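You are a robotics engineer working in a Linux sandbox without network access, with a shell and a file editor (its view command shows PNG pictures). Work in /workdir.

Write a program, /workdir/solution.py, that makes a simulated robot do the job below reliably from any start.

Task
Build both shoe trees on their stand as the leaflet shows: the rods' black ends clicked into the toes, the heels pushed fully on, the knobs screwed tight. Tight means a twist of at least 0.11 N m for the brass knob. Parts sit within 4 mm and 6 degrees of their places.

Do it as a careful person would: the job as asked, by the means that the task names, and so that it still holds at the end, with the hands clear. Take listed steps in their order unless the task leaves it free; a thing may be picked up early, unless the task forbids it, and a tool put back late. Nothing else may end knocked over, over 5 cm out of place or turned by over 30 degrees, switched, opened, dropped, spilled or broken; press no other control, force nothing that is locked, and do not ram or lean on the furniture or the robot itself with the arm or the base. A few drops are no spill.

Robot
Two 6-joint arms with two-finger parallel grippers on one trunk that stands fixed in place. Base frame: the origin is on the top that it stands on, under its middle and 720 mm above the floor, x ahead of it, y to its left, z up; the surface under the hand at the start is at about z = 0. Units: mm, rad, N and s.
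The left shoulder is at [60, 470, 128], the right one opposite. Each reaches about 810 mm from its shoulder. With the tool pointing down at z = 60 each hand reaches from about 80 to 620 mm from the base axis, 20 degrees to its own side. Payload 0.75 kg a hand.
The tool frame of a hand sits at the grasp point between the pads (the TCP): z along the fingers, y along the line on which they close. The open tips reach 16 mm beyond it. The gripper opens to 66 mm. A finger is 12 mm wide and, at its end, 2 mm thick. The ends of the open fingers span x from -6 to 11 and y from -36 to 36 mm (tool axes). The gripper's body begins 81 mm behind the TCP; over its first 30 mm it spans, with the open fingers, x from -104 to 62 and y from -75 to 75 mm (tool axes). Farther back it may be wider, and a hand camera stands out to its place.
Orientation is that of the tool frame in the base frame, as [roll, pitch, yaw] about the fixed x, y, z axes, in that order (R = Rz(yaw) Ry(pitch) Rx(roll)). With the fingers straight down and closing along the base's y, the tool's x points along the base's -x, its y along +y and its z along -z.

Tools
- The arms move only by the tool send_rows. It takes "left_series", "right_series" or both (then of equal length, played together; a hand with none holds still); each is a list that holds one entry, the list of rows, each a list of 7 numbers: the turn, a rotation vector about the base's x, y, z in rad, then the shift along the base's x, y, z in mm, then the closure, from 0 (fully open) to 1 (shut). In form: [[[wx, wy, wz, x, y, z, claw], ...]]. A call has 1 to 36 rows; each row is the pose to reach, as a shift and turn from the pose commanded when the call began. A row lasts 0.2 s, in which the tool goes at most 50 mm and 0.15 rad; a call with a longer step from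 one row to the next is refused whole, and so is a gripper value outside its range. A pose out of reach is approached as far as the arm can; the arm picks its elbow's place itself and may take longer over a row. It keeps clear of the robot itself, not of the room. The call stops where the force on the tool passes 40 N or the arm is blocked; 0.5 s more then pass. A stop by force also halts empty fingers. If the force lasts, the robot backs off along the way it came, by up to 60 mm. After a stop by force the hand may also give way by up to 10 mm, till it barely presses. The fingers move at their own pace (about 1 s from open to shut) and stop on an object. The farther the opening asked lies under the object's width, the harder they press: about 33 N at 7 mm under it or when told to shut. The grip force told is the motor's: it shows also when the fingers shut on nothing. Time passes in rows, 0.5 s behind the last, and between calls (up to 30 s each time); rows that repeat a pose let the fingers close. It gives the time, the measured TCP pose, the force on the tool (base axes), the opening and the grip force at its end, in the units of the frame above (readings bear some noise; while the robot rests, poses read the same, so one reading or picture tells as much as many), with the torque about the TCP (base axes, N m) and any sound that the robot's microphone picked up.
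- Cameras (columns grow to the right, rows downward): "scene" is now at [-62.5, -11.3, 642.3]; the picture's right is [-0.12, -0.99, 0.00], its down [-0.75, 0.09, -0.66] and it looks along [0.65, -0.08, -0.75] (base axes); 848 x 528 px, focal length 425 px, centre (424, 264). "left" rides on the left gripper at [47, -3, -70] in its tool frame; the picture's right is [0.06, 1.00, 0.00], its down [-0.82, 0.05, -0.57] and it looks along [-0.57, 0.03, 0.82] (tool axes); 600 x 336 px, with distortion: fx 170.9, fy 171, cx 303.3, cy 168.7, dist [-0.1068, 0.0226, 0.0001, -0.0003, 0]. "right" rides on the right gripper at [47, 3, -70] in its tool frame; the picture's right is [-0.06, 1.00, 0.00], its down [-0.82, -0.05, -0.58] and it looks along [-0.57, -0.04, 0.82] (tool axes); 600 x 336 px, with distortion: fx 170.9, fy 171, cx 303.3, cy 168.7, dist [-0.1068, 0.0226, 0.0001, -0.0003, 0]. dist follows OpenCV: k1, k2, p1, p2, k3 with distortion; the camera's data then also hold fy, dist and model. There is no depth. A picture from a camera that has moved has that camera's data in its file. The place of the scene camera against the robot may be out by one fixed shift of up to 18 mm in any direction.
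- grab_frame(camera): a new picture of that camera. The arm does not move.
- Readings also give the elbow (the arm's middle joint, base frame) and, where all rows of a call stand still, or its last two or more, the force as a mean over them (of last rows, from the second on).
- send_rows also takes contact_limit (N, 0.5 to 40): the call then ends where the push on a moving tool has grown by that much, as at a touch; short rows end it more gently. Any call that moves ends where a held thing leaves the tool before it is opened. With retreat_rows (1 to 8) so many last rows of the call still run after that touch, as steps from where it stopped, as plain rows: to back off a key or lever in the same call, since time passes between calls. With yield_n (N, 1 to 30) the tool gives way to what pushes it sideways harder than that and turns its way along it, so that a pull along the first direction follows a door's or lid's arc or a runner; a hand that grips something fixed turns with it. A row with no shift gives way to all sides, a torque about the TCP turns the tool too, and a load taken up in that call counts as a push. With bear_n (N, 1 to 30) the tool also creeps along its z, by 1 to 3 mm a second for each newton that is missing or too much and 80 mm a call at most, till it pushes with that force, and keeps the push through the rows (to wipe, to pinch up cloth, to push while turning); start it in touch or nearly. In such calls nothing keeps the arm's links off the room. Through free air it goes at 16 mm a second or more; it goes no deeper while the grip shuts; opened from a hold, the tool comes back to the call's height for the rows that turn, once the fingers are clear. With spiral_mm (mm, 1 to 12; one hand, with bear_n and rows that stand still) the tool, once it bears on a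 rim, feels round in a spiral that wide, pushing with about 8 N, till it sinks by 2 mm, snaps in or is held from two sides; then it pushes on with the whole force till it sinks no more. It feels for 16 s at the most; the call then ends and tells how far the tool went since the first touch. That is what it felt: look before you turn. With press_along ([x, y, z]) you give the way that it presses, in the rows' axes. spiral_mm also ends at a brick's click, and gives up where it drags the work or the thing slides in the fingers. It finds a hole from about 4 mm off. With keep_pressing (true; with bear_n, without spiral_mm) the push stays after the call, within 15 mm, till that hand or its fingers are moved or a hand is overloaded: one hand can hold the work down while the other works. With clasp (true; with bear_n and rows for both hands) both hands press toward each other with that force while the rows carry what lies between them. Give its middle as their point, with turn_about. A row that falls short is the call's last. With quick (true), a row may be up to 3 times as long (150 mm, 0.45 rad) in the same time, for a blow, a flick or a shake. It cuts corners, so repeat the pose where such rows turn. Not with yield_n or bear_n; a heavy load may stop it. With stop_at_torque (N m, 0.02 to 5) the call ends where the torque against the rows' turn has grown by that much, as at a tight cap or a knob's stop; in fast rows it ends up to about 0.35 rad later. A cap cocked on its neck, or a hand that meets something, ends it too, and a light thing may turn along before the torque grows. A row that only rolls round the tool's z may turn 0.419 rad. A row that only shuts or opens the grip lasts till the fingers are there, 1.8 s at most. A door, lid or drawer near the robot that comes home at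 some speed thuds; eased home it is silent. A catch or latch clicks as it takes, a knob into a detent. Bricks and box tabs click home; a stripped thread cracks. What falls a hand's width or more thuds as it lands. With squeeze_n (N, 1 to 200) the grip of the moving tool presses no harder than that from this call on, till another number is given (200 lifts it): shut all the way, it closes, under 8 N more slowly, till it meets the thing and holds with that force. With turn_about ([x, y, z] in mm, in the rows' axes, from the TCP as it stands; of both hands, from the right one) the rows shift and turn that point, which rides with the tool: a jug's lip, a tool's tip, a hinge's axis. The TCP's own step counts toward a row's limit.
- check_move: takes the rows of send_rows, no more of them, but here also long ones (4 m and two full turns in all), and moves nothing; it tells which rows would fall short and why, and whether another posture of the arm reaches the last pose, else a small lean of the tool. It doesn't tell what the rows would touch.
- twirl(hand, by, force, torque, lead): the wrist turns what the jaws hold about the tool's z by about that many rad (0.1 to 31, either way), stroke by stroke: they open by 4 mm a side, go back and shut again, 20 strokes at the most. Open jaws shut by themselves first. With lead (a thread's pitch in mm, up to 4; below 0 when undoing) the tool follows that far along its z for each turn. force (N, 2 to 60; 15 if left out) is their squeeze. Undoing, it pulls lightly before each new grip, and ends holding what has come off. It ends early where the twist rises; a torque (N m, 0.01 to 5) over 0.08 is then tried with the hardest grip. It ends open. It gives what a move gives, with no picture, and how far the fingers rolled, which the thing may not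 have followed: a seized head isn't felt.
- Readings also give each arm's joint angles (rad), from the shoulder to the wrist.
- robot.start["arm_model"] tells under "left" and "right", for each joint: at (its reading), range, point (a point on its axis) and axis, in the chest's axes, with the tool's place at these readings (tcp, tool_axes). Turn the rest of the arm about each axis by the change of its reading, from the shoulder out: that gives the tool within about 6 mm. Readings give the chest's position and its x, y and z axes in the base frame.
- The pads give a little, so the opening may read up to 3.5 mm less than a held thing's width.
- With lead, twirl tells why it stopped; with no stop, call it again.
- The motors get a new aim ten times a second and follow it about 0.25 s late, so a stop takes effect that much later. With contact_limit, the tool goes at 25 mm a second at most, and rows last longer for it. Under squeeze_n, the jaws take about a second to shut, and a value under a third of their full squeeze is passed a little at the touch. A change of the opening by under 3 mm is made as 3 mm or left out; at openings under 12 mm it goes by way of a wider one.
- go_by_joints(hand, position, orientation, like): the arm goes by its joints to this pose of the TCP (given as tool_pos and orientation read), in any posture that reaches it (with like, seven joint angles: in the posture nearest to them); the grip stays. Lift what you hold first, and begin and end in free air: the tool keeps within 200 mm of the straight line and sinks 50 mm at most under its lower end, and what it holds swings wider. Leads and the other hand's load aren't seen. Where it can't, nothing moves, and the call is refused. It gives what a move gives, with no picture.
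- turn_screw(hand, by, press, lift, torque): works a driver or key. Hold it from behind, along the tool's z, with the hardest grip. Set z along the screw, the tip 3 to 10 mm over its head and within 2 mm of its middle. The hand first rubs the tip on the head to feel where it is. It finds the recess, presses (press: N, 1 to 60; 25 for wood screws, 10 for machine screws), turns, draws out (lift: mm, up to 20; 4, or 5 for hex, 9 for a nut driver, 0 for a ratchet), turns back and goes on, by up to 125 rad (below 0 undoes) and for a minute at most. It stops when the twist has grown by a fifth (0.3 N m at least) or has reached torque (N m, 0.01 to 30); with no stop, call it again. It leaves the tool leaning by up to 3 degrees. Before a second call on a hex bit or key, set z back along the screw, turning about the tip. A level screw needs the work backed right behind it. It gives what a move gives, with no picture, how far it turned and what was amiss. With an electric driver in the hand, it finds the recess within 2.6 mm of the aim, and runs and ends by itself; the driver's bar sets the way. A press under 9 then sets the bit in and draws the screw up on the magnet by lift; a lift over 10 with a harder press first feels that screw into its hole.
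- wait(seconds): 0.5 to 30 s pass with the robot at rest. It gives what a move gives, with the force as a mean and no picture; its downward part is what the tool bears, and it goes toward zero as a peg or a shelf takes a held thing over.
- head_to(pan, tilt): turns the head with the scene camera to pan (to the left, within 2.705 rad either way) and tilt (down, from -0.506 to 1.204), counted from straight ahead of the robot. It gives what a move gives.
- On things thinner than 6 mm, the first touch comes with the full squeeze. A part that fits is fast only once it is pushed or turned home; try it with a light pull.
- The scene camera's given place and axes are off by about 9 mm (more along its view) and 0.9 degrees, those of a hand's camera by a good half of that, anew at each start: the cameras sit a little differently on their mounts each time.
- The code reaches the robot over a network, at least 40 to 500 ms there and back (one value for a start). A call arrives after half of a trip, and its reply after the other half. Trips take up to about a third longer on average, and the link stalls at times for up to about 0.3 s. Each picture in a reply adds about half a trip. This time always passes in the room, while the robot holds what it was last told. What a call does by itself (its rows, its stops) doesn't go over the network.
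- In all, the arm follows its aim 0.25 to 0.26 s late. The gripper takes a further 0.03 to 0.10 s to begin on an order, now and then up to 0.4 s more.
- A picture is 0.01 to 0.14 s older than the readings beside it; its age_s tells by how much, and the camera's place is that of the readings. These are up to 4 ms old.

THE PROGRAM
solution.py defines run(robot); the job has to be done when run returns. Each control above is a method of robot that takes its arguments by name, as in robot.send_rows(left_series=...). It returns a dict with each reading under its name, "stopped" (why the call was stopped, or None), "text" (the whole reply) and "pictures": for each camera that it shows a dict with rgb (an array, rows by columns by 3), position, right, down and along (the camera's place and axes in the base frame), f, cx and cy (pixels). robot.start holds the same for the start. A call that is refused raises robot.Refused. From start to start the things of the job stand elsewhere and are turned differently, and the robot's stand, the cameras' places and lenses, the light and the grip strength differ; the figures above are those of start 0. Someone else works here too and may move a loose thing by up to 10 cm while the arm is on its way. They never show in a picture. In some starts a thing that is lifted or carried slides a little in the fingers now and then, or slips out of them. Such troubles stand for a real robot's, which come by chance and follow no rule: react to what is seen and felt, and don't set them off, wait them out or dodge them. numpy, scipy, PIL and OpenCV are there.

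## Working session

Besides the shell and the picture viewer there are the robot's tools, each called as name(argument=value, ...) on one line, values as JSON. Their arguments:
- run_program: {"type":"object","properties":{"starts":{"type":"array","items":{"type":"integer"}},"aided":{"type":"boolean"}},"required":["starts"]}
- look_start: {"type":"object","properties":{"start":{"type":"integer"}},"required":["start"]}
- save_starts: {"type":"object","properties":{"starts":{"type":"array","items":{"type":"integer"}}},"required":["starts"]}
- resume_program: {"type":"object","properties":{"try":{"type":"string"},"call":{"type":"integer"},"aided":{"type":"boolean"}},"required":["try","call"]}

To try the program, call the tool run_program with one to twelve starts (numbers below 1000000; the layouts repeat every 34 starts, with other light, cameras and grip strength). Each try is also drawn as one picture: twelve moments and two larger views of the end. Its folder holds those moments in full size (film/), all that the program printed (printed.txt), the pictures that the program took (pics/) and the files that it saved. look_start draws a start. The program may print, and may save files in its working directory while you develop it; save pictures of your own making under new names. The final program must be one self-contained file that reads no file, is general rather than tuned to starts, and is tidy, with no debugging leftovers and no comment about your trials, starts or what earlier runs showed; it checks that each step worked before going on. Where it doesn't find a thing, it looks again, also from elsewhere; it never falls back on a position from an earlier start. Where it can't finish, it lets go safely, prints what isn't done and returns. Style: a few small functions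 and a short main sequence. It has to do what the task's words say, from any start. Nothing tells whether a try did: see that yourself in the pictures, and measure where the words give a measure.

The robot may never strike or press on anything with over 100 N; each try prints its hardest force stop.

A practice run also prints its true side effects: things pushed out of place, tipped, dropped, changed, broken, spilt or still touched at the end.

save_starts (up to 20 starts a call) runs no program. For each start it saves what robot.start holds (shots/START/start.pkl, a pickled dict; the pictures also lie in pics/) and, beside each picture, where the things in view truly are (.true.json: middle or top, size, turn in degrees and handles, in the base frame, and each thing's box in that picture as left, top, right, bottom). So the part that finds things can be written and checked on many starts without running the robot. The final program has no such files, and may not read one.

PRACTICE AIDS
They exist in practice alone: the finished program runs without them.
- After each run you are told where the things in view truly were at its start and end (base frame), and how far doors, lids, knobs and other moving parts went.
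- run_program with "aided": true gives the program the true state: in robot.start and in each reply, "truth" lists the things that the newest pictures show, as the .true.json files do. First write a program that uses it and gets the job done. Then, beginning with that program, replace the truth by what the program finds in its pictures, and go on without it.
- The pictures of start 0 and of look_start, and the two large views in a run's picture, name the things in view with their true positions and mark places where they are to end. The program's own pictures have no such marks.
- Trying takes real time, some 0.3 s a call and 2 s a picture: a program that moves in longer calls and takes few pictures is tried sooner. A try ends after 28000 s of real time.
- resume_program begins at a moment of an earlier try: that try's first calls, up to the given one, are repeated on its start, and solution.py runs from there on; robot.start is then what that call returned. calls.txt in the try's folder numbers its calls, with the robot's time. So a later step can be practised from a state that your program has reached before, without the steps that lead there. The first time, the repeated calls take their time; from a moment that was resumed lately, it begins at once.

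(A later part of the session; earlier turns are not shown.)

```bash
cd /workdir; cat src/h_steps.py dev/hooks.py dev/lg.sh dev/pv.py dev/core.py dev/x2.py dev/z1.py
```

```text
# ---------------------------------------------------------------- the steps

def seat_toe(bench, x):
    """Slides a toe into its recess, nose first."""
    place = shift(x, TOE_BACK, RECESS_FLOOR)
    bench.locate(bench.left)
    arm, T = bench.find([bench.left], Toe, (x, 200, 0))
    hold = bench.take(arm, Toe, T, bench.choose(arm, Toe, T, Toe.grips, [place])[0])
    nose_down = place @ about((0, 110, 0), turn(x=-7))
    hold.carry(shift(0, -9, 36) @ nose_down, 64)
    hold.follow()
    for z in 18, 10:
        arm.move(hold.tool(shift(0, -9, z) @ nose_down), 8)
    hold.follow()
    arm.glide([hold.tool(T) for T in (shift(0, -9, 2) @ nose_down, shift(0, 2, 2) @ nose_down, shift(0, 2, 0.5) @ place)])
    arm.push(np.array([0, 0, -3]))
    note('toe at', hold.where)  # dev
    hold.feel()
    if hold.where[2, 3] > RECESS_FLOOR + 3.5:
        raise Failed('the toe did not sink into its recess')
    hold.release()
    bench.view(arm, spot_of(Toe, place), 170, -90)
    fit = fit_part(bench.masked(arm.look()), SeatedToe, place, spread((2, 2)))
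    note('TOE', fit)  # dev
    bench.placed[Toe, x] = place


def see_toe(bench, x):
    arm = bench.right
    arm.set_gap(66)
    arm.travel(arm.viewing((x, TOE_BACK, 47), 130, hand(90, 15), 0.05), 100)
    picture = arm.look()
    for (part, *_), T in bench.placed.items():
        if part is Rod:
            picture.cover(part, T, 1)
    cov = spread(((2, 2, 0.2), (0.2, 0.2, 1)))
    fits = [fit_part(picture, SeatedToe, shift(x, TOE_BACK + y, RECESS_FLOOR), cov) for y in (-3, 1)]
    fit = max(fits, key=lambda fit: fit.count)
    if fit.share < 0.5:
        raise Failed('the toe is not seen in its recess')
    return fit.pose


def peck(hold, place, aside):
    """Aims a rod's tip at the bore by sight and feels whether it goes in. Gives the bore's pose, or None."""
    arm = hold.arm
    hold.follow_tip(arm.look(), range(-15, 16, 3))
    for y in -58, -48:
        arm.move(hold.tool(shift(y=y) @ place), 8)
    picture = arm.look()
    hold.follow_tip(picture, [0])
    mouth = fit_pose(picture, lambda eye: bore(np.zeros(3), 3.6, -1, eye), place, spread(((2, 0.1, 2), 0.01)))
    note('mouth', mouth)  # dev
    truth('rod', hold.where, picture)  # dev
    place = shift(*aside) @ (mouth.pose if mouth.share > 0.7 else place)
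    for y in -36, -26:
        arm.move(hold.tool(shift(y=y) @ place), 8)
    note('tip at', apply(inv(place) @ hold.where, (0, 20, 0)))  # dev
    for y, least in (-15, -17.5), (-9, -12.5):
        arm.glide([hold.tool(shift(y=y) @ place)], 4)
        note('TIP', np.array(aside), apply(inv(place) @ hold.where, (0, 20, 0)), _ST['last']['right_force'])  # dev
        if (inv(place) @ hold.where)[1, 3] < least:
            arm.glide([hold.tool(shift(y=-36) @ place)], 8)
            return None
    return place


def click_home(hold, place):
    """Pushes ever harder on a rod that has entered its bore. Tells whether it clicked."""
    arm, snaps = hold.arm, hold.arm.snaps
    arm.glide([hold.tool(shift(y=1) @ place)], 4)
    for force in 8, 12, 15, 18, 21, 24, 24:
        note('before', force, apply(inv(place) @ hold.where, (0, 20, 0)), _ST['last']['right_force'])  # dev
        if arm.snaps > snaps or (inv(place) @ hold.where)[1, 3] > 7:
            break
        arm.push(place[:3, 1] * force)
    if arm.snaps == snaps:
        arm.glide([hold.tool(shift(y=-36) @ place)], 4)
    return arm.snaps > snaps


def insert_rod(bench, x, side):
    bench.press(x)
    place = see_toe(bench, x) @ shift(side, 0, TOE_BORE_HEIGHT) @ turn(y=-25)
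    arm, T = bench.find([bench.right], Rod, (x, -200, 0))
    hold = bench.take(arm, Rod, T, bench.choose(arm, Rod, T, Rod.grips, [T])[0])
    for dx, dz in (0, 0), (0, 0), (0, 1.2), (0, -1.2), (1.2, 0), (-1.2, 0):
        hold.carry(shift(0, -62, 18) @ place, 55)
        entered = peck(hold, place, (dx, 0, dz))
        if entered is not None and click_home(hold, entered):
            bench.placed[Rod, x, side] = place
            return hold.release()
    raise Failed('the rod did not click into the toe')


def see_heel(bench, T):
    """Looks at a tree from behind for its heel, which is near a pose. Gives the picture and the heel's pose."""
    arm = bench.right
    arm.set_gap(66)
    arm.travel(arm.viewing(apply(T, (0, 50, 15)), 180, hand(90, 0), 0.2))
    picture = arm.look()
    cov = spread(((3, 3, 0.2), (0.2, 0.2, 4)))
    fit = max((fit_part(picture, Heel, shift(y=y) @ T, cov) for y in (0, 5, -5)), key=lambda fit: fit.count)
    if fit.share < 0.45:
        raise Failed('the heel is not seen on the stand')
    return picture, fit.pose


def slide_on(hold, place):
    """Slides a heel along the stand onto the rods until it goes no farther. Tells whether it did."""
    for dx in 0, 0, 2, -2, 4, -4:
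        hold.arm.glide([hold.tool(place @ shift(dx, y)) for y in (-34, -27, -21, -14)], 4)
        note('HEEL', dx, inv(place) @ hold.where, _ST['last']['right_force'])  # dev
        if (inv(place) @ hold.where)[1, 3] > -17.5:
            hold.arm.glide([hold.tool(place @ shift(y=y)) for y in (-6, 4)], 4)
            for force in 6, 10, 14, 18:
                before = hold.where
                hold.arm.push(place[:3, 1] * force)
                note('HEEL push', force, inv(place) @ hold.where, _ST['last']['right_force'])  # dev
                if force > 6 and (inv(place) @ hold.where)[1, 3] > -3.5 and hold.where[1, 3] - before[1, 3] < 0.7:
                    return True
    hold.arm.glide([hold.tool(place @ shift(y=-36))], 4)
    return False


def take_heel(bench, T):
    """Takes a heel that stands on the stand by its sides, low down."""
    bench.loose = []
    hold = bench.take(bench.right, Heel, T, shift(0, 10, 12) @ hand(90, 25) @ shift(-3, 0, -16))
    hold.origin = None
    return hold


def mount_heel(bench, x):
    behind = shift(x, -118, STAND_TOP)
    bench.press(x)
    arm, T = bench.find([bench.right], Heel, spot_of(Heel, behind))
    if outside(T[:3, 3], [(x - 8, -128, 28), (x + 8, -75, 37)]) > 0 or norm(step_between(T, behind)[3:]) > 0.2:
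        bench.take(arm, Heel, T, bench.choose(arm, Heel, T, Heel.grips, [behind])[0]).put_down(behind, 72)
        T = behind
    picture, T = see_heel(bench, T)
    picture.cover(Heel, T)
    cov = spread(((1.5, 1.5, 0.2), (0.2, 0.2, 1)))
    toe = fit_part(picture, RoddedToe, shift(x, TOE_BACK - 1, RECESS_FLOOR), cov).pose
    place = toe @ shift(0, -TOE_TO_HEEL, STAND_TOP - RECESS_FLOOR + 0.3)
    hold = take_heel(bench, T)
    if not slide_on(hold, place):
        raise Failed('the heel did not go onto the rods')
    hold.release()
    picture, T = see_heel(bench, place)
    truth('heel', T, picture)  # dev
    if (inv(place) @ T)[1, 3] < -4:
        raise Failed('the heel is not fully on')
    bench.placed[Heel, x] = T


def plan_knob(bench, arm, T):
    """The grip and the place for a knob's next move: upright to where both arms reach, or else one turn nearer to upright."""
    if lean(T) < 20:
        spots, tilts = [apply(inv(bench.stand), (165, 0, 0))], [0]
    else:
        side = np.sign(arm.chain.shoulder[1])
        spots = [np.array([x, side * y, 0]) for x, y in ((-20, 330), (20, 290), (-70, 290))]
        spots = [spot for spot in spots if all(norm((spot_of(*other) - spot)[:2]) > 50 for other in bench.loose)]
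        tilts = (0, 90) if lean(T) < 135 else (90, 180)
    for tilt in tilts:
        rests = [turn(z=yaw) @ turn(x=tilt) @ turn(z=spin)
                 for yaw in range(0, 360, 30) for spin in (range(0, 360, 60) if tilt == 90 else [0])]
        with suppress(Failed):
            return bench.choose(arm, Knob, T, Knob.grips, [resting(Knob, rest, spot) for spot in spots for rest in rests])
    raise Failed('there is no room to take the knob')


def fetch_knob(bench):
    """Hands a knob over by way of the table, standing it up first if need be. Gives the right hand's hold."""
    spot = np.zeros(3)
    for _ in range(6):
        arm, T = bench.find(list(bench.arms), Knob, spot)
        if arm is bench.right and lean(T) < 10 and any(bench.room(arm, T @ G, Knob.opening) > 3 for G in Knob.screwing_grips):
            checkpoint(bench, 'relay%d' % len(bench.placed), T=T)  # dev
            return bench.take(arm, Knob, T, bench.choose(arm, Knob, T, Knob.screwing_grips, [T])[0])
        grip, place = plan_knob(bench, arm, T)
        bench.take(arm, Knob, T, grip).put_down(place, 95 if lean(T) < 20 else 50)
        spot = place[:3, 3]
    raise Failed('the knob could not be stood up')


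def screw_knob(bench, x):
    hold = fetch_knob(bench)
    start_knob(bench, hold, x)


def start_knob(bench, hold, x):
    arm, heel = hold.arm, bench.placed[Heel, x]

    def above(height):
        return shift(*apply(heel, (0, 0, STUD_TOP + height))) @ hand(130) @ shift(*-hold.pose[:3, 3])

    arm.travel(above(40), 130)
    arm.move(above(28), 8)
    picture = arm.look()
    knob = fit_part(picture, Knob, hold.pose, spread(((2, 0.5, 0.5), (0.5, 1, 0.5))), picture.tool)
    truth('knob', picture.tool @ knob.pose, picture)  # dev
    hold.pose = knob.pose
    picture.cover(Knob, hold.where)
    heel = fit_part(picture, Heel, heel, spread(((2, 2, 0.2), (0.2, 0.2, 2)))).pose
    truth('heel', heel, picture)  # dev
    stud = fit_pose(picture, lambda eye: outline(Heel.stud, eye, BRASS, 0.7), heel, spread(((1.5, 1.5, 0.1), 0.01)))
    note('stud', stud)  # dev
    heel = stud.pose if stud.share > 0.5 else heel
    for height in 16, 6:
        arm.move(above(height), 8)
    note('KNOB', inv(heel) @ hold.where)  # dev
    arm.glide([above(-4)], 4)
    for k in range(2):
        note('KNOB', inv(heel) @ hold.where, _ST['last']['right_force'])  # dev
        truth('knob', hold.where, arm.look())  # dev
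        arm.push(np.array([0, 0, -4]))
    hold.origin = None
    checkpoint(bench, 'stud%d' % len(bench.placed), heel=heel, held=hold.pose)  # dev
    for k in range(4):
        arm.read(bench.robot.twirl(hand='right', by=6.3 * (k + 1), force=15, torque=0.2, lead=0.8))
        note('KNOB', inv(heel) @ hold.where, _ST['last']['right_force'], arm.gap)  # dev
        truth('knob', hold.where, arm.look())  # dev
    arm.lose_aim()
    hold.release()
    bench.placed[Knob, x] = heel @ shift(z=HEEL_HEIGHT)


def persist(bench, step, *args):
    """Does a step; after a mishap it clears the hands, looks for the stand and begins the step again."""
    for tries_left in range(4, -1, -1):
        try:
            return step(bench, *args)
        except (Failed, bench.robot.Refused) as reason:
            note('MISHAP', str(reason))  # dev
            if not tries_left:
                raise
            bench.clear()
            bench.locate(bench.right)
            bench.park(bench.right)


def run(robot):
    bench = Bench(robot)
    bench.park(bench.right)
    for arm, side in (bench.left, 1), (bench.right, -1):
        if not (calibrate(arm, side) or calibrate(arm, side)):
            raise Failed(f'the {arm.name} arm could not be calibrated')
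        bench.park(arm)
    checkpoint(bench, 'cal')  # dev
    for x in TREES:
        persist(bench, seat_toe, x)
    bench.locate(bench.left)
    checkpoint(bench, 'toes')  # dev
    for x in TREES:
        for side in BORES:
            persist(bench, insert_rod, x, side)
    bench.let_up()
    bench.locate(bench.right)
    checkpoint(bench, 'rods')  # dev
    for x in TREES:
        persist(bench, mount_heel, x)
    bench.clear()
    checkpoint(bench, 'heels')  # dev
    for x in TREES[:1]:
        persist(bench, screw_knob, x)
    bench.clear()


# ======== development hooks ========
import pickle as _pk, traceback as _tb, os as _os, time as _tm
np.set_printoptions(precision=1, suppress=True, linewidth=200)
_OUT = open('log.txt', 'w'); _ST = dict(depth=0, calls=0, t=0., pics=[], robot=None)
def _f(v):
    if isinstance(v, np.ndarray) and v.shape == (4, 4):
        R = v[:3, :3]
        return '<%.1f %.1f %.1f | h%.1f z(%.1f %.1f %s)>' % (*v[:3, 3], heading(v), *np.degrees(np.arcsin(np.clip(R[:2, 2], -1, 1))), '+' if R[2, 2] > 0 else '-')
    if isinstance(v, Fit): return 'Fit(%.2f n%d %s %s)' % (v.share, v.count, _f(getattr(v, 'pose', '')), v.x * [1, 1, 1, 57.3, 57.3, 57.3] if len(v.x) == 6 else '')
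    if isinstance(v, type): return v.__name__
    if isinstance(v, Arm): return v.name
    if isinstance(v, Picture): return 'pic%s' % getattr(v, 'n', '')
    if isinstance(v, (list, tuple)): return '[' + ' '.join(_f(x) for x in v[:8]) + ']'
    if isinstance(v, np.ndarray): return str(v) if v.size <= 8 else 'arr'
    if isinstance(v, (float, np.floating)): return '%.2f' % v
    if isinstance(v, (int, str, bool, np.bool_, np.integer)) or v is None: return str(v)
    return ''
def note(*a): print('%d %.0fs' % (_ST['calls'], _ST['t']), ' ' * _ST['depth'] + ' '.join(_f(x) for x in a), file=_OUT, flush=True)
def _trace(owner, name, enter=False, extra=None):
    d = owner if isinstance(owner, dict) else None
    if (name not in d) if d is not None else not hasattr(owner, name): return
    fn = d[name] if d is not None else getattr(owner, name)
    def w(*a, **k):
        if enter: note('>', name, *a)
        _ST['depth'] += 1
        try: r = fn(*a, **k)
        finally: _ST['depth'] -= 1
        if not _ST.get('mute'): note(name, *(() if enter else a), '->', r, *(extra(a, k, r) if extra else ()))
        return r
    if d is not None: d[name] = w
    else: setattr(owner, name, w)
class _Proxy:
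    def __init__(s, r): s._r = r; s.start = r.start; s.Refused = r.Refused
    def __getattr__(s, n):
        fn = getattr(s._r, n)
        def w(**k):
            r = fn(**k)
            if n == 'check_move':
                _ST['calls'] += 1
                if 'short' in r['text']: note('  # check', r['text'][:110])
                return r
            _ST['calls'] += 1; _ST['t'] = r.get('time', _ST['t']); _ST['last'] = r
            opts = {a: b for a, b in k.items() if 'series' not in a}
            tail = [l for l in r['text'].split('\n') if l.strip() and not l.startswith(('time', 'left', 'right', 'chest', 'head', 'stops so far', 'hardest press'))]
            if n != 'grab_frame' and (r.get('stopped') or tail and tail != _ST.get('plain') or set(opts) - {'squeeze_n', 'seconds'}):
                note('  #', n, str(opts), 'STOP' if r.get('stopped') else '', ' / '.join(tail)[:400], str([a for a, b in r.items() if not a.startswith(('time', 'left', 'right', 'chest', 'head', 'text', 'stop', 'pictures', 'truth'))])[:200])
            if 'truth' in r: _ST['truth'] = r['truth']
            return r
        return w
_grab = grab
def grab(robot, camera):
    r = robot.grab_frame(camera=camera); d = r['pictures'][camera]; p = Picture(d); p.n = len(_ST['pics']); p.traces = []; p.cam = camera
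    _flush(); _ST['pics'].append(p); p.data = d; return p
def _flush():
    for p in _ST['pics']:
        if p is not None:
            _pk.dump(dict(data=p.data, cam=p.cam, pose=p.pose, tool=getattr(p, 'tool', None), joints=getattr(p, 'joints', None), free=np.packbits(p.free), traces=p.traces[-4:], t=_ST['t']), open('p%03d.pkl' % p.n, 'wb'))
    _ST['pics'][:] = [None] * len(_ST['pics'])
_init = Fit.__init__
def _fit(s, picture, *a, **k):
    _init(s, picture, *a, **k)
    if hasattr(s, 'trace') and hasattr(picture, 'traces') and not _ST.get('mute'): picture.traces.append(s.trace)
Fit.__init__ = _fit
def _muted(name):
    if name not in globals(): return
    fn = globals()[name]
    def w(*a, **k):
        m = _ST.get('mute'); _ST['mute'] = True
        try: r = fn(*a, **k)
        finally: _ST['mute'] = m
        if name == 'recognise' and r is not None: fit_part(a[0], a[1], r, spread((.3, .3)))
        return r
    globals()[name] = w
def _where(a, k, r):
    arm = a[0]; e = step_between(a[1], arm.pose) * [1, 1, 1, 57.3, 57.3, 57.3]
    return 'err', e, 'F', np.array(_ST['last'].get(arm.name + '_force', [0.]), float), 'gap', arm.gap
_G = globals()
for _n in ('recognise', 'fit_stand'): _muted(_n)
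for _n in ('fit_part', 'sightings', 'recognise', 'find_stand', 'rod_guesses'): _trace(_G, _n)
_trace(Bench, 'anchor')
for _n in ('calibrate', 'seat_toe', 'insert_rod', 'mount_heel', 'screw_knob', 'fetch_knob', 'true_up'): _trace(_G, _n, True)
for _n in ('move', 'settle'): _trace(Arm, _n, extra=_where)
_trace(Arm, 'set_gap', extra=lambda a, k, r: ('gap', a[0].gap, 'N', r[a[0].name + '_grip_force']))
if 0: _trace(Arm, 'press', extra=lambda a, k, r: (a[0].pose, 'F', np.array(_ST['last'].get(a[0].name + '_force', [0.]), float), 'gap', a[0].gap))
for _n in ('fit_stand', 'fit_fingers'): _trace(Calibration, _n)
for _n in ('find', 'take', 'examine', 'clear', 'press'): _trace(Bench, _n, True)
for _n in ('choose',): _trace(Bench, _n)
_send = Arm.send; _SENDS = []
def _s(self, aims, **k):
    a0, q0 = self.aim, self.joints; r = _send(self, aims, **k)
    _SENDS.append(dict(arm=self.name, call=_ST['calls'], a0=a0, q0=q0, aim=aims[-1], q=self.joints, doubt=self.doubt.copy(), F=r[self.name + '_force'], M=r[self.name + '_torque'], k=k, n=len(aims), gap=self.gap, J=self.chain.forward(self.joints, True)[1], lag0=self.lag(self.joints, 0), text=r['text']))
    return r
Arm.send = _s
def _plain(o):
    if isinstance(o, (Bench, Arm, Chain, Calibration)): return {'__': type(o).__name__, **{k: _plain(v) for k, v in vars(o).items() if k not in ('robot', 'arms', 'hold')}}
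    return o
def checkpoint(bench, name, **extra):
    d = _plain(bench); d['placed'] = {(k[0].__name__, *k[1:]): T for k, T in bench.placed.items()}; d['loose'] = []; d['extra'] = extra
    _pk.dump(d, open('cp_%s.pkl' % name, 'wb')); note('CHECKPOINT', name, 'call', _ST['calls'])
def restore(robot, path):
    def build(d):
        o = object.__new__(_G[d['__']])
        for k, v in d.items(): setattr(o, k, build(v) if isinstance(v, dict) and '__' in v else v)
        return o
    b = build(_pk.load(open(path, 'rb'))); b.placed = {(_G[k[0]], *k[1:]): T for k, T in b.placed.items()}
    b.robot = b.left.robot = b.right.robot = robot; b.arms = b.left, b.right; b.left.hold = b.right.hold = None
    return b
def truth(kind, T, picture=None):
    things = _ST.get('truth')
    if not things: return
    things = things['things'] if isinstance(things, dict) else things
    stand = [t for t in things if t['name'] == 'shoe tree stand']
    if stand: _ST['stand'] = stand[0]
    stand = _ST.get('stand'); S = inv(shift(*stand['centre'][:2]) @ turn(z=(stand['yaw'] + 45) % 90 - 45))
    mine = apply(T, dict(rod=(0, -38, 0), heel=(0, 0, 26), knob=(0, 0, 11), toe=(0, 57.5, 26))[kind])
    near = sorted(((norm(apply(S, t['centre']) - mine), k) for k, t in enumerate(things) if kind in t['name']))
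    if near:
        t = things[near[0][1]]; note('TRUTH', kind, 'true', apply(S, t['centre']), 'mine-true', mine - apply(S, t['centre']), 'yaw', t.get('yaw'), 'tilt', t.get('tilt'), 'stand', str(stand['centre']), stand['yaw'], T)
_run = run
def run(robot):
    try: (_G.get('dev_run') or _run)(_Proxy(robot))
    except Exception: note(_tb.format_exc()); print(_tb.format_exc()[-400:])
    _pk.dump(_SENDS, open('sends.pkl', 'wb')); _flush(); note('END cpu', _tm.process_time())
#!/bin/bash
# lg.sh run from-pattern grep-pattern
awk "/$2/{f=1} f" /workdir/runs/$1/log.txt | grep -E "${3:-.}" | sed -E 's/ arr//; s/ -> True//; s/  +/ /g' | cut -c1-${4:-210}
"""pv.py run n1 n2 ... [-c size] : sheet of logged pictures with fit traces"""
import sys; from core import *
def getpic(run,n):
    d=pickle.load(open(glob.glob(f'/workdir/runs/{run}*/p{int(n):03d}.pkl')[0],'rb')); p=Picture(d['data']); p.pose=d['pose']; p.tool=d['tool']; p.joints=d['joints']; p.traces=d['traces']
    p.free=np.unpackbits(d['free'])[:p.free.size].reshape(p.free.shape); return p
if __name__=='__main__':
    a=sys.argv[1:]; size=None
    if '-c' in a: k=a.index('-c'); size=int(a[k+1]); a=a[:k]+a[k+2:]
    ims=[];lab=[]
    for x in a:
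        if '_start' in x: run=x; continue
        p=getpic(run,x); rgb=255*(np.clip(p.rgb,0,255)/255)**.8*(1-.15*(1-p.free[...,None])*np.array([1,1,0])); lab.append(x)
        if size:
            sc=max(1,round(400/size)); im=show(rgb,p.traces[-1:],sc); c=np.median(p.traces[-1][0],0) if p.traces else np.array([300,168])
            c=np.int32(np.clip(c,size/2,np.array(rgb.shape[1::-1])-size/2)*sc); h=size*sc//2; ims.append(im[c[1]-h:c[1]+h,c[0]-h:c[0]+h])
        else: ims.append(cv2.resize(show(rgb,p.traces,2),(750,420),interpolation=cv2.INTER_AREA))
    sheet(ims,min(len(ims),4 if size else 2),'/workdir/v/a.png',flip=False,labels=lab)
import glob,sys,pickle
sys.path.insert(0,'/workdir/dev')
from sheet import *
_src={f.split('/')[-1]:open(f).read() for f in sorted(glob.glob('/workdir/src/*.py'))}
for k in sorted(_src): exec(compile(_src[k],k,'exec'))
np.set_printoptions(precision=2,suppress=True,linewidth=170)
def reading(r,n): return pose(r[n+'_tool_pos'],Rotation.from_euler('xyz',r[n+'_orientation']).as_matrix())
def show(rgb,traces,sc=2):
    im=cv2.resize(np.uint8(np.clip(rgb,0,255)),None,fx=sc,fy=sc,interpolation=cv2.INTER_CUBIC)
    for px,found,good in traces:
        for u,g in zip(px,good):
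            if np.abs(u).max()<3000: cv2.circle(im,tuple(np.int32((u+.5)*sc*16-8)),10,(0,255,0) if g else (255,0,0),-1,cv2.LINE_AA,4)
    return im
def oldmask(p,gap):
    h=(gap-66)*.86
    p.hide([(0,168),(130,168),(238-h,136),(252-h,138),(210-h*1.8,275),(170-h*2,336),(0,336)],6); p.hide([(600,170),(470,175),(360+h,138),(348+h,142),(385+h*1.8,285),(420+h*2,336),(600,336)],6)
def replay(run,name,stand=shift(345,-25,0),verbose=False):
    s,L=load(run); ch=Chain(s['arm_model'][name],np.array([0,0,128.]))
    mount=inv(reading(s,name))@Picture(s['pictures'][name]).pose; cal=Calibration(ch,mount,stand); out={}
    for rnd in (0,1):
      if rnd: cal.cov=cal.cov*9+Calibration(ch,mount,stand).cov*.002
      for i,l in enumerate(L):
        if l['cam']!=name: continue
        p=Picture(l['pic']); q=ch.inverse(p.pose@inv(mount),l['q']); p.gap=l['r'][name+'_finger_gap']; oldmask(p,p.gap)
        p.free[cv2.dilate(p.maps[...,CEDAR],np.ones((5,5)))>.7]=0
        before=cal.camera(q); p.joints=q
        f=cal.fit_stand(p); p.pose=cal.camera(q); p.fit=f; p.q=q; p.tool=cal.tool(q)
        p.free[:]=1; oldmask(p,p.gap)
        if verbose and not rnd: print(i,round(f.share,2),f.count,step_between(before,p.pose)*[1,1,1,57,57,57])
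        out[i]=p
    return cal,out
def dev_run(robot):
    y = robot.start['arm_model']['left']['tcp']
    import glob
    for path in sorted(glob.glob('/workdir/runs/011_start*/cp_toes.pkl')):
        bench = restore(robot, path)
        if norm(bench.left.told[:3, 3] - robot.start['left_tool_pos']) < 1.5: break
    note(path)
    for x in TREES[:1]:
        hold_down(bench, x)
        for side in BORES:
            insert_rod(bench, x, side)
        bench.left.push(np.zeros(3))
    bench.park(bench.right)
    bench.park(bench.left)
import sys; from pv import *
# z1.py run x0 y0 x1 y1 scale n...
run=sys.argv[1]; x0,y0,x1,y1,sc=map(int,sys.argv[2:7]); ims=[]; lab=[]
for a in sys.argv[7:]:
    if '_start' in a: run=a; continue
    p=getpic(run,a.rstrip('r')); rgb=255*(np.clip(p.data['rgb'] if hasattr(p,'data') else p.rgb,0,255)/255)**.7
    ims.append(show(rgb,[] if a.endswith('r') else p.traces[-1:],sc)[y0*sc:y1*sc,x0*sc:x1*sc]); lab.append(a)
sheet(ims,min(len(ims),max(1,1600//((x1-x0)*sc))),'/workdir/v/a.png',flip=False,labels=lab)
```

```bash
cd /workdir; dev/lg.sh 015_start0 "CHECKPOINT heels" "." 200 | head -60; echo; dev/lg.sh 015_start6 "CHECKPOINT heels" "sight|recog|best|examine" 200 | head -30
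```

```text
475 1119s CHECKPOINT heels call 475
475 1119s > screw_knob 50
475 1119s > fetch_knob 
475 1119s > find [left right] Knob [0. 0. 0.]
476 1119s sightings pic100 Knob -> [<139.0 351.9 9.0 | h-0.0 z(0.0 0.0 +)> <46.3 400.1 9.0 | h-0.0 z(0.0 0.0 +)>]
476 1119s > examine left Knob <139.0 351.9 9.0 | h-0.0 z(0.0 0.0 +)>
478 1125s move left <92.4 364.3 119.0 | h-19.0 z(0.0 -0.0 -)> -> None err [-1. -1.8 -0.7 -0. 0.2 0.1] F [-15.9 4.9 -2. ] gap 0.00
479 1125s sightings pic101 Knob -> [<41.6 404.5 9.0 | h-0.0 z(0.0 0.0 +)>]
481 1128s move left <-5.6 414.4 119.0 | h-15.9 z(0.0 -0.0 -)> -> None err [ 2. 0. 0.4 0.2 -0.3 -0.2] F [14.3 -3.5 0.9] gap 0.00
482 1128s sightings pic102 Knob -> []
482 1128s examine -> None
482 1128s > examine left Knob <46.3 400.1 9.0 | h-0.0 z(0.0 0.0 +)>
484 1130s move left <-0.8 410.4 119.0 | h-16.4 z(0.0 -0.0 -)> -> None err [-2.9 -0.3 -0.6 -0.1 0.3 0.3] F [-12.1 2.6 -4.2] gap 0.00
485 1130s sightings pic103 Knob -> []
485 1130s examine -> None
487 1136s move left <-176.7 272.6 219.0 | h-62.5 z(0.0 -0.0 -)> -> None err [ 2.4 1.8 -0.2 0.2 -0. 0.1] F [-3.7 10.2 -9.7] gap 0.00
488 1137s move left <-190.0 300.3 219.0 | h-62.5 z(0.0 -0.0 -)> -> None err [ 0. -1. 1.3 -0.2 -0.1 0.1] F [ 7.7 -10.4 4.7] gap 0.00
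489 1137s sightings pic104 Knob -> [<45.2 405.2 9.0 | h-0.0 z(0.0 0.0 +)> <137.5 356.6 9.0 | h-0.0 z(0.0 0.0 +)>]
489 1137s > examine left Knob <137.5 356.6 9.0 | h-0.0 z(0.0 0.0 +)>
491 1140s move left <-176.7 272.5 220.3 | h-62.4 z(0.2 -0.2 -)> -> None err [-0. 0.5 -0.7 -0. 0.1 -0.1] F [-6.3 11. -7.1] gap 0.00
492 1144s move left <90.8 368.5 119.0 | h-18.5 z(0.0 -0.0 -)> -> None err [-1.1 -0.1 -2.7 -0.2 0.2 0. ] F [-12.5 4.2 -0.8] gap 0.00
493 1144s sightings pic105 Knob -> [<41.7 404.5 9.0 | h-0.0 z(0.0 0.0 +)>]
495 1148s move left <-5.5 414.3 119.0 | h-16.0 z(0.0 -0.0 -)> -> None err [ 3.3 -1.1 2.5 0.2 -0.2 -0.4] F [14.1 -5. 0.9] gap 0.00
496 1148s sightings pic106 Knob -> []
496 1148s examine -> None
496 1148s > examine left Knob <45.2 405.2 9.0 | h-0.0 z(0.0 0.0 +)>
498 1150s move left <-2.0 414.8 119.0 | h-15.7 z(0.0 -0.0 -)> -> None err [-1.3 1. 0.4 -0.1 0.1 0.2] F [ 2.1 -1. 7. ] gap 0.00
499 1150s sightings pic107 Knob -> []
499 1150s examine -> None
501 1155s move left <-41.7 272.3 219.0 | h-41.6 z(0.0 -0.0 -)> -> None err [-0.2 0.7 -2.6 0.3 0.1 -0.2] F [-9.8 11.1 -8. ] gap 0.00
502 1155s sightings pic108 Knob -> [<43.0 404.8 9.0 | h-0.0 z(0.0 0.0 +)> <136.4 356.4 9.0 | h-0.0 z(0.0 0.0 +)>]
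502 1155s > examine left Knob <136.4 356.4 9.0 | h-0.0 z(0.0 0.0 +)>
504 1159s move left <89.7 368.4 119.0 | h-18.6 z(0.0 -0.0 -)> -> None err [-0.6 -1.2 -0.8 -0.3 -0.3 0.2] F [-16. 5.2 -5.2] gap 0.00
505 1159s sightings pic109 Knob -> [<41.8 404.6 9.0 | h-0.0 z(0.0 0.0 +)>]
507 1163s move left <-5.4 414.4 119.0 | h-15.9 z(0.0 -0.0 -)> -> None err [ 0.5 1.8 1.3 0.2 -0.1 -0.1] F [13.9 -4.6 3.1] gap 0.00
508 1163s sightings pic110 Knob -> []
508 1163s examine -> None
508 1163s > examine left Knob <43.0 404.8 9.0 | h-0.0 z(0.0 0.0 +)>
510 1165s move left <-4.2 414.6 119.0 | h-15.8 z(0.0 -0.0 -)> -> None err [-2. -0.4 1.5 -0.1 -0.1 -0.3] F [-10. 4.3 -1.9] gap 0.00
511 1165s sightings pic111 Knob -> []
511 1165s examine -> None
513 1168s move left <-65.2 439.7 219.0 | h-13.1 z(0.0 -0.0 -)> -> None err [-0.5 -0.8 -0.2 0. 0.3 0.2] F [ -0.2 -1.1 -10.7] gap 0.00
514 1168s sightings pic112 Knob -> []
516 1171s move left <-43.5 433.1 219.3 | h-12.8 z(-0.3 0.1 -)> -> None err [-0.1 -1.5 -0.4 -0.2 -0.1 -0. ] F [-11.1 2.2 -6.6] gap 0.00
517 1179s move left <-158.3 282.3 219.0 | h63.3 z(0.0 0.0 -)> -> None err [ 2.9 -0.2 1.3 1. -0.3 -0.2] F [-6. 9.6 -9. ] gap 0.00
518 1181s move left <-176.2 312.7 219.0 | h63.3 z(0.0 0.0 -)> -> None err [-0.3 0.9 0.3 0.7 0.3 0.5] F [ 5.5 -10.3 6.1] gap 0.00
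519 1181s sightings pic113 Knob -> []
521 1184s move left <-157.8 282.6 219.3 | h63.8 z(-0.4 0.6 -)> -> None err [-1.5 0.6 -2.1 0.1 -0.1 -0.1] F [-6.2 9.3 -7.1] gap 0.00
523 1193s move left <-171.3 109.3 219.0 | h-72.7 z(0.0 -0.0 -)> -> None err [-0.6 0.2 -1.5 1. 0.8 -0. ] F [-4.2 11.4 -5.7] gap 0.00
524 1193s sightings pic114 Knob -> []
526 1197s move left <-38.2 94.8 219.0 | h-57.7 z(0.0 -0.0 -)> -> None err [ 1.5 1.3 -1.7 0.6 0.4 0.1] F [-13.7 19.5 -10.8] gap 0.00
527 1197s sightings pic115 Knob -> []
528 1202s move left <-74.9 316.9 290.0 | h-41.2 z(0.0 -0.0 -)> -> None err [ 2.6 -1.6 1.4 -0. -0.1 -0.3] F [10. -9.7 8.4] gap 0.00
529 1202s sightings pic116 Knob -> [<139.3 352.0 9.0 | h-0.0 z(0.0 0.0 +)> <46.6 400.5 9.0 | h-0.0 z(0.0 0.0 +)>]
529 1202s > examine left Knob <139.3 352.0 9.0 | h-0.0 z(0.0 0.0 +)>
531 1208s move left <92.7 364.3 119.0 | h-19.0 z(0.0 -0.0 -)> -> None err [-1.7 0.4 -0.3 -0.3 -0. 0.1] F [-15.4 4.9 -1.8] gap 0.00
532 1208s sightings pic117 Knob -> [<41.6 404.5 9.0 | h-0.0 z(0.0 0.0 +)>]
534 1211s move left <-5.6 414.3 119.0 | h-16.0 z(0.0 -0.0 -)> -> None err [ 1.1 0.2 1.8 0.2 -0.2 -0.3] F [14.4 -4.7 1.5] gap 0.00
535 1211s sightings pic118 Knob -> []
535 1211s examine -> None

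447 904s sightings pic93 Knob -> [<66.0 412.7 9.0 | h-0.0 z(0.0 0.0 +)> <-150.0 290.4 0.0 | h-0.0 z(0.0 0.0 +)>]
447 904s > examine left Knob <-150.0 290.4 0.0 | h-0.0 z(0.0 0.0 +)>
452 911s sightings pic94 Knob -> [<60.7 415.6 9.0 | h-0.0 z(0.0 0.0 +)>]
452 911s examine -> None
452 911s > examine left Knob <66.0 412.7 9.0 | h-0.0 z(0.0 0.0 +)>
457 918s sightings pic95 Knob -> []
457 918s examine -> None
460 922s sightings pic96 Knob -> [<65.1 413.3 9.0 | h-0.0 z(0.0 0.0 +)> <-152.8 288.1 0.0 | h-0.0 z(0.0 0.0 +)>]
460 922s > examine left Knob <-152.8 288.1 0.0 | h-0.0 z(0.0 0.0 +)>
464 926s sightings pic97 Knob -> [<63.5 414.6 9.0 | h-0.0 z(0.0 0.0 +)>]
464 926s examine -> None
464 926s > examine left Knob <65.1 413.3 9.0 | h-0.0 z(0.0 0.0 +)>
469 933s sightings pic98 Knob -> []
469 933s examine -> None
472 937s sightings pic99 Knob -> [<-155.1 288.9 0.0 | h-0.0 z(0.0 0.0 +)> <64.2 413.8 9.0 | h-0.0 z(0.0 0.0 +)>]
472 937s > examine left Knob <-155.1 288.9 0.0 | h-0.0 z(0.0 0.0 +)>
477 943s sightings pic100 Knob -> [<63.7 414.5 9.0 | h-0.0 z(0.0 0.0 +)>]
477 943s examine -> None
477 943s > examine left Knob <64.2 413.8 9.0 | h-0.0 z(0.0 0.0 +)>
482 950s sightings pic101 Knob -> []
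482 950s examine -> None
485 953s sightings pic102 Knob -> [<-154.3 287.1 0.0 | h-0.0 z(0.0 0.0 +)>]
485 953s > examine left Knob <-154.3 287.1 0.0 | h-0.0 z(0.0 0.0 +)>
491 961s sightings pic103 Knob -> [<65.3 414.0 9.0 | h-0.0 z(0.0 0.0 +)>]
491 961s examine -> None
498 975s sightings pic104 Knob -> [<-151.8 288.8 0.0 | h-0.0 z(0.0 0.0 +)>]
498 975s > examine left Knob <-151.8 288.8 0.0 | h-0.0 z(0.0 0.0 +)>
505 989s sightings pic105 Knob -> [<61.9 415.2 9.0 | h-0.0 z(0.0 0.0 +)>]
505 989s examine -> None
509 994s sightings pic106 Knob -> []
```

```bash
cd /workdir; dev/lg.sh 015_start25 "CHECKPOINT heels" "sight|recog|best|examine|fit_part|choose|take|MISHAP|set_gap|STOP|put down|CHECK" 230 | head -70
```

```text
474 1032s CHECKPOINT heels call 474
475 1032s sightings pic101 Knob -> [<143.7 170.4 9.0 | h-0.0 z(0.0 0.0 +)> <-103.7 404.7 9.0 | h-0.0 z(0.0 0.0 +)>]
475 1032s > examine left Knob <143.7 170.4 9.0 | h-0.0 z(0.0 0.0 +)>
478 1038s sightings pic102 Knob -> []
478 1038s examine -> None
478 1038s > examine left Knob <-103.7 404.7 9.0 | h-0.0 z(0.0 0.0 +)>
482 1047s sightings pic103 Knob -> [<-107.8 409.3 9.0 | h-0.0 z(0.0 0.0 +)>]
482 1047s best Fit(1.00 n26 <-99.7 391.1 20.4 | h-167.7 z(-17.0 73.0 +)> [-0.1 0.5 -0. 0. 0. -0.3])
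482 1047s fit_part pic103 Knob <-99.7 391.1 20.4 | h-167.7 z(-17.0 73.0 +)> -> Fit(0.96 n26 <-99.7 391.1 20.3 | h-166.9 z(-17.0 73.0 +)> [ 0. 0. -0. 0. 0. -0.])
482 1047s recognise pic103 Knob <-107.8 409.3 9.0 | h-0.0 z(0.0 0.0 +)> -> <-99.7 391.1 20.4 | h-167.7 z(-17.0 73.0 +)>
482 1047s sightings pic103 Heel -> []
482 1047s sightings pic103 Knob -> []
482 1047s examine -> <-99.7 391.1 20.4 | h-167.7 z(-17.0 73.0 +)>
496 1047s choose left Knob <-99.7 391.1 20.4 | h-167.7 z(-17.0 73.0 +)> [<3.0 0.0 27.0 | h-0.0 z(0.0 0.0 -)> <2.6 1.5 27.0 | h30.0 z(0.0 0.0 -)> <1.5 2.6 27.0 | h60.0 z(0.0 0.0 -)> <0.0 3.0 27.0 | h90.0 z(0.0 0.0 -)> <-1.5 2.6 27.
496 1047s > take left Knob <-99.7 391.1 20.4 | h-167.7 z(-17.0 73.0 +)> <0.0 12.8 16.0 | h90.0 z(-0.0 -70.0 -)>
497 1064s set_gap left 46 -> gap 46.00 N 0.10
502 1075s fit_part pic104 Knob <-99.7 391.1 20.4 | h-167.7 z(-17.0 73.0 +)> -> Fit(0.46 n24 <-99.0 390.6 20.4 | h-158.5 z(-16.7 73.3 +)> [ 0.7 -0.5 0.1 0.1 0. -0.2])
504 1078s fit_part pic105 Knob <-99.0 390.6 20.4 | h-167.7 z(-17.0 73.0 +)> -> Fit(0.42 n21 <-98.8 387.1 20.6 | h59.3 z(-16.5 73.5 -)> [ 0.3 -3.5 0.2 -0. -0. -0.5])
507 1084s set_gap left 0 -> gap 22.00 N 29.50
508 1084s fit_part pic106 Knob <-11.2 0.0 17.3 | h89.7 z(70.2 -0.2 -)> <-104.0 402.3 32.9 | h-73.2 z(5.7 -18.9 -)> -> Fit(0.50 n13 <-2.0 -0.5 7.9 | h89.7 z(67.4 -0.3 -)> [ 9. -0.6 -10. -0. 2.8 -0. ])
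508 1084s take -> 
514 1107s fit_part pic107 Knob <-2.0 -0.5 7.9 | h89.7 z(67.4 -0.3 -)> <-19.7 326.4 68.0 | h89.5 z(-0.8 20.4 -)> -> Fit(0.42 n11 <-3.7 -0.4 13.1 | h89.9 z(65.7 -0.2 -)> [-1.8 0.1 4.8 -0. 1.7 0.1])
517 1113s put down <-21.2 345.3 16.8 | h-137.4 z(0.6 -89.1 -)>
519 1117s set_gap left 46 -> gap 46.00 N 0.10
521 1119s sightings pic108 Knob -> [<143.9 170.1 9.0 | h-0.0 z(0.0 0.0 +)>]
521 1119s > examine left Knob <143.9 170.1 9.0 | h-0.0 z(0.0 0.0 +)>
526 1133s sightings pic109 Knob -> [<143.3 171.3 9.0 | h-0.0 z(0.0 0.0 +)>]
526 1133s best Fit(1.00 n51 <147.1 170.4 2.1 | h42.1 z(-4.8 -1.5 +)> [ 0.3 -0.3 -0.8 0.1 -0.5 -0.3])
526 1133s fit_part pic109 Knob <147.1 170.4 2.1 | h42.1 z(-4.8 -1.5 +)> -> Fit(1.00 n51 <147.1 170.4 2.0 | h42.1 z(-4.8 -1.5 +)> [-0. -0. -0. 0. -0. 0.])
526 1133s recognise pic109 Knob <143.3 171.3 9.0 | h-0.0 z(0.0 0.0 +)> -> <147.1 170.4 2.1 | h42.1 z(-4.8 -1.5 +)>
526 1133s sightings pic109 Heel -> []
526 1133s sightings pic109 Knob -> []
526 1133s examine -> <147.1 170.4 2.1 | h42.1 z(-4.8 -1.5 +)>
527 1133s choose left Knob <147.1 170.4 2.1 | h42.1 z(-4.8 -1.5 +)> [<3.0 0.0 27.0 | h-0.0 z(0.0 0.0 -)> <2.6 1.5 27.0 | h30.0 z(0.0 0.0 -)> <1.5 2.6 27.0 | h60.0 z(0.0 0.0 -)> <0.0 3.0 27.0 | h90.0 z(0.0 0.0 -)> <-1.5 2.6 27.0 | 
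527 1133s > take left Knob <147.1 170.4 2.1 | h42.1 z(-4.8 -1.5 +)> <-2.6 4.4 26.3 | h120.0 z(5.0 -8.6 -)>
528 1143s set_gap left 46 -> gap 46.00 N 0.10
532 1157s fit_part pic110 Knob <147.1 170.4 2.1 | h42.1 z(-4.8 -1.5 +)> -> Fit(0.66 n33 <142.0 173.0 2.0 | h42.1 z(-4.8 -1.5 +)> [-5.1 2.5 -0.1 0. 0. 0. ])
534 1160s fit_part pic111 Knob <142.0 173.0 2.1 | h42.1 z(-4.8 -1.5 +)> -> Fit(0.69 n35 <142.3 172.6 2.3 | h41.8 z(-4.9 -1.5 +)> [ 0.3 -0.3 0.3 -0. -0.1 -0.3])
537 1166s set_gap left 0 -> gap 21.70 N 29.10
538 1166s fit_part pic112 Knob <-0.3 -0.0 26.8 | h120.4 z(10.1 0.2 -)> <135.9 172.8 28.2 | h162.4 z(14.6 -1.8 -)> -> Fit(0.86 n25 <-0.1 0.2 23.3 | h120.5 z(11.3 0.3 -)> [ 0.5 0.3 -3.4 0.1 -1.2 -0. ])
538 1166s take -> 
542 1176s fit_part pic113 Knob <-0.1 0.2 23.3 | h120.5 z(11.3 0.3 -)> <-179.6 19.2 61.1 | h119.8 z(4.9 -9.0 -)> -> Fit(0.52 n15 <0.8 0.2 22.3 | h120.4 z(10.8 0.3 -)> [ 0.8 -0.1 -1. -0. 0.5 -0. ])
545 1182s put down <-179.0 15.2 -4.3 | h0.2 z(0.1 -0.3 +)>
547 1186s set_gap left 46 -> gap 45.60 N 0.10
549 1188s sightings pic114 Knob -> []
555 1206s sightings pic115 Knob -> [<-19.5 322.7 9.0 | h-0.0 z(0.0 0.0 +)>]
555 1206s > examine left Knob <-19.5 322.7 9.0 | h-0.0 z(0.0 0.0 +)>
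559 1211s sightings pic116 Knob -> [<-20.0 321.2 9.0 | h-0.0 z(0.0 0.0 +)> <-179.5 11.4 -0.0 | h-0.0 z(0.0 0.0 +)>]
559 1211s best Fit(0.95 n42 <-20.9 322.1 8.9 | h86.1 z(0.0 0.0 +)> [-1.7 1.3 -0.1 -0. 0. 0.7])
559 1211s fit_part pic116 Knob <-20.9 322.1 8.9 | h86.1 z(0.0 0.0 +)> -> Fit(0.87 n40 <-20.9 322.1 8.8 | h86.1 z(0.0 0.0 +)> [-0. 0. -0.1 -0. 0. 0. ])
559 1211s recognise pic116 Knob <-20.0 321.2 9.0 | h-0.0 z(0.0 0.0 +)> -> <-20.9 322.1 8.9 | h86.1 z(0.0 0.0 +)>
559 1211s sightings pic116 Heel -> []
559 1211s sightings pic116 Knob -> [<-179.5 11.4 -0.0 | h-0.0 z(0.0 0.0 +)>]
559 1211s examine -> <-20.9 322.1 8.9 | h86.1 z(0.0 0.0 +)>
560 1211s choose left Knob <-20.9 322.1 8.9 | h86.1 z(0.0 0.0 +)> [<3.0 0.0 27.0 | h-0.0 z(0.0 0.0 -)> <2.6 1.5 27.0 | h30.0 z(0.0 0.0 -)> <1.5 2.6 27.0 | h60.0 z(0.0 0.0 -)> <0.0 3.0 27.0 | h90.0 z(0.0 0.0 -)> <-1.5 2.6 27.0 | h1
560 1211s > take left Knob <-20.9 322.1 8.9 | h86.1 z(0.0 0.0 +)> <3.0 0.0 27.0 | h-0.0 z(0.0 0.0 -)>
561 1220s set_gap left 46 -> gap 45.60 N 0.10
564 1230s fit_part pic117 Knob <-20.9 322.1 8.9 | h86.1 z(0.0 0.0 +)> -> Fit(0.57 n29 <-20.8 321.8 8.6 | h85.8 z(0.0 -0.0 +)> [ 0. -0.3 -0.3 0. 0. -0.3])
566 1233s fit_part pic118 Knob <-20.8 321.8 8.9 | h86.1 z(0.0 0.0 +)> -> Fit(0.57 n29 <-21.2 322.7 8.6 | h85.9 z(0.1 -0.0 +)> [-0.4 0.9 -0.3 0. 0.1 -0.2])
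570 1240s set_gap left 0 -> gap 22.00 N 29.20
571 1240s fit_part pic119 Knob <1.0 0.1 28.0 | h-0.1 z(0.6 -0.3 -)> <-20.0 324.0 36.8 | h85.9 z(0.4 -0.7 -)> -> Fit(0.92 n23 <-0.2 0.5 28.4 | h-0.1 z(1.8 -0.2 -)> [-0.9 0.4 0.4 0.1 -1.2 0. ])
571 1240s take -> 
572 1244s # send_rows {} STOP stopped in row 7 (left hand): the held thing left the tool; the commanded pose is now the measured one []
572 1244s MISHAP the left hand was stopped on its way
575 1249s set_gap left 46 -> gap 46.40 N 0.00
583 1270s sightings pic121 Knob -> [<-14.5 319.2 9.0 | h-0.0 z(0.0 0.0 +)> <-176.6 11.5 0.0 | h-0.0 z(0.0 0.0 +)>]
583 1270s > examine right Knob <-176.6 11.5 0.0 | h-0.0 z(0.0 0.0 +)>
587 1279s sightings pic122 Knob -> [<-177.5 14.1 0.0 | h-0.0 z(0.0 0.0 +)> <-15.5 319.2 9.0 | h-0.0 z(0.0 0.0 +)>]
587 1279s best Fit(1.00 n46 <-179.5 17.5 -5.2 | h20.0 z(8.8 -5.2 +)> [ 0.2 0.8 -1.1 0.9 1.5 -0.1])
587 1279s fit_part pic122 Knob <-179.5 17.5 -5.2 | h20.0 z(8.8 -5.2 +)> -> Fit(1.00 n46 <-179.5 17.5 -5.2 | h20.0 z(8.8 -5.2 +)> [ 0. -0. -0. 0. 0. -0.])
```

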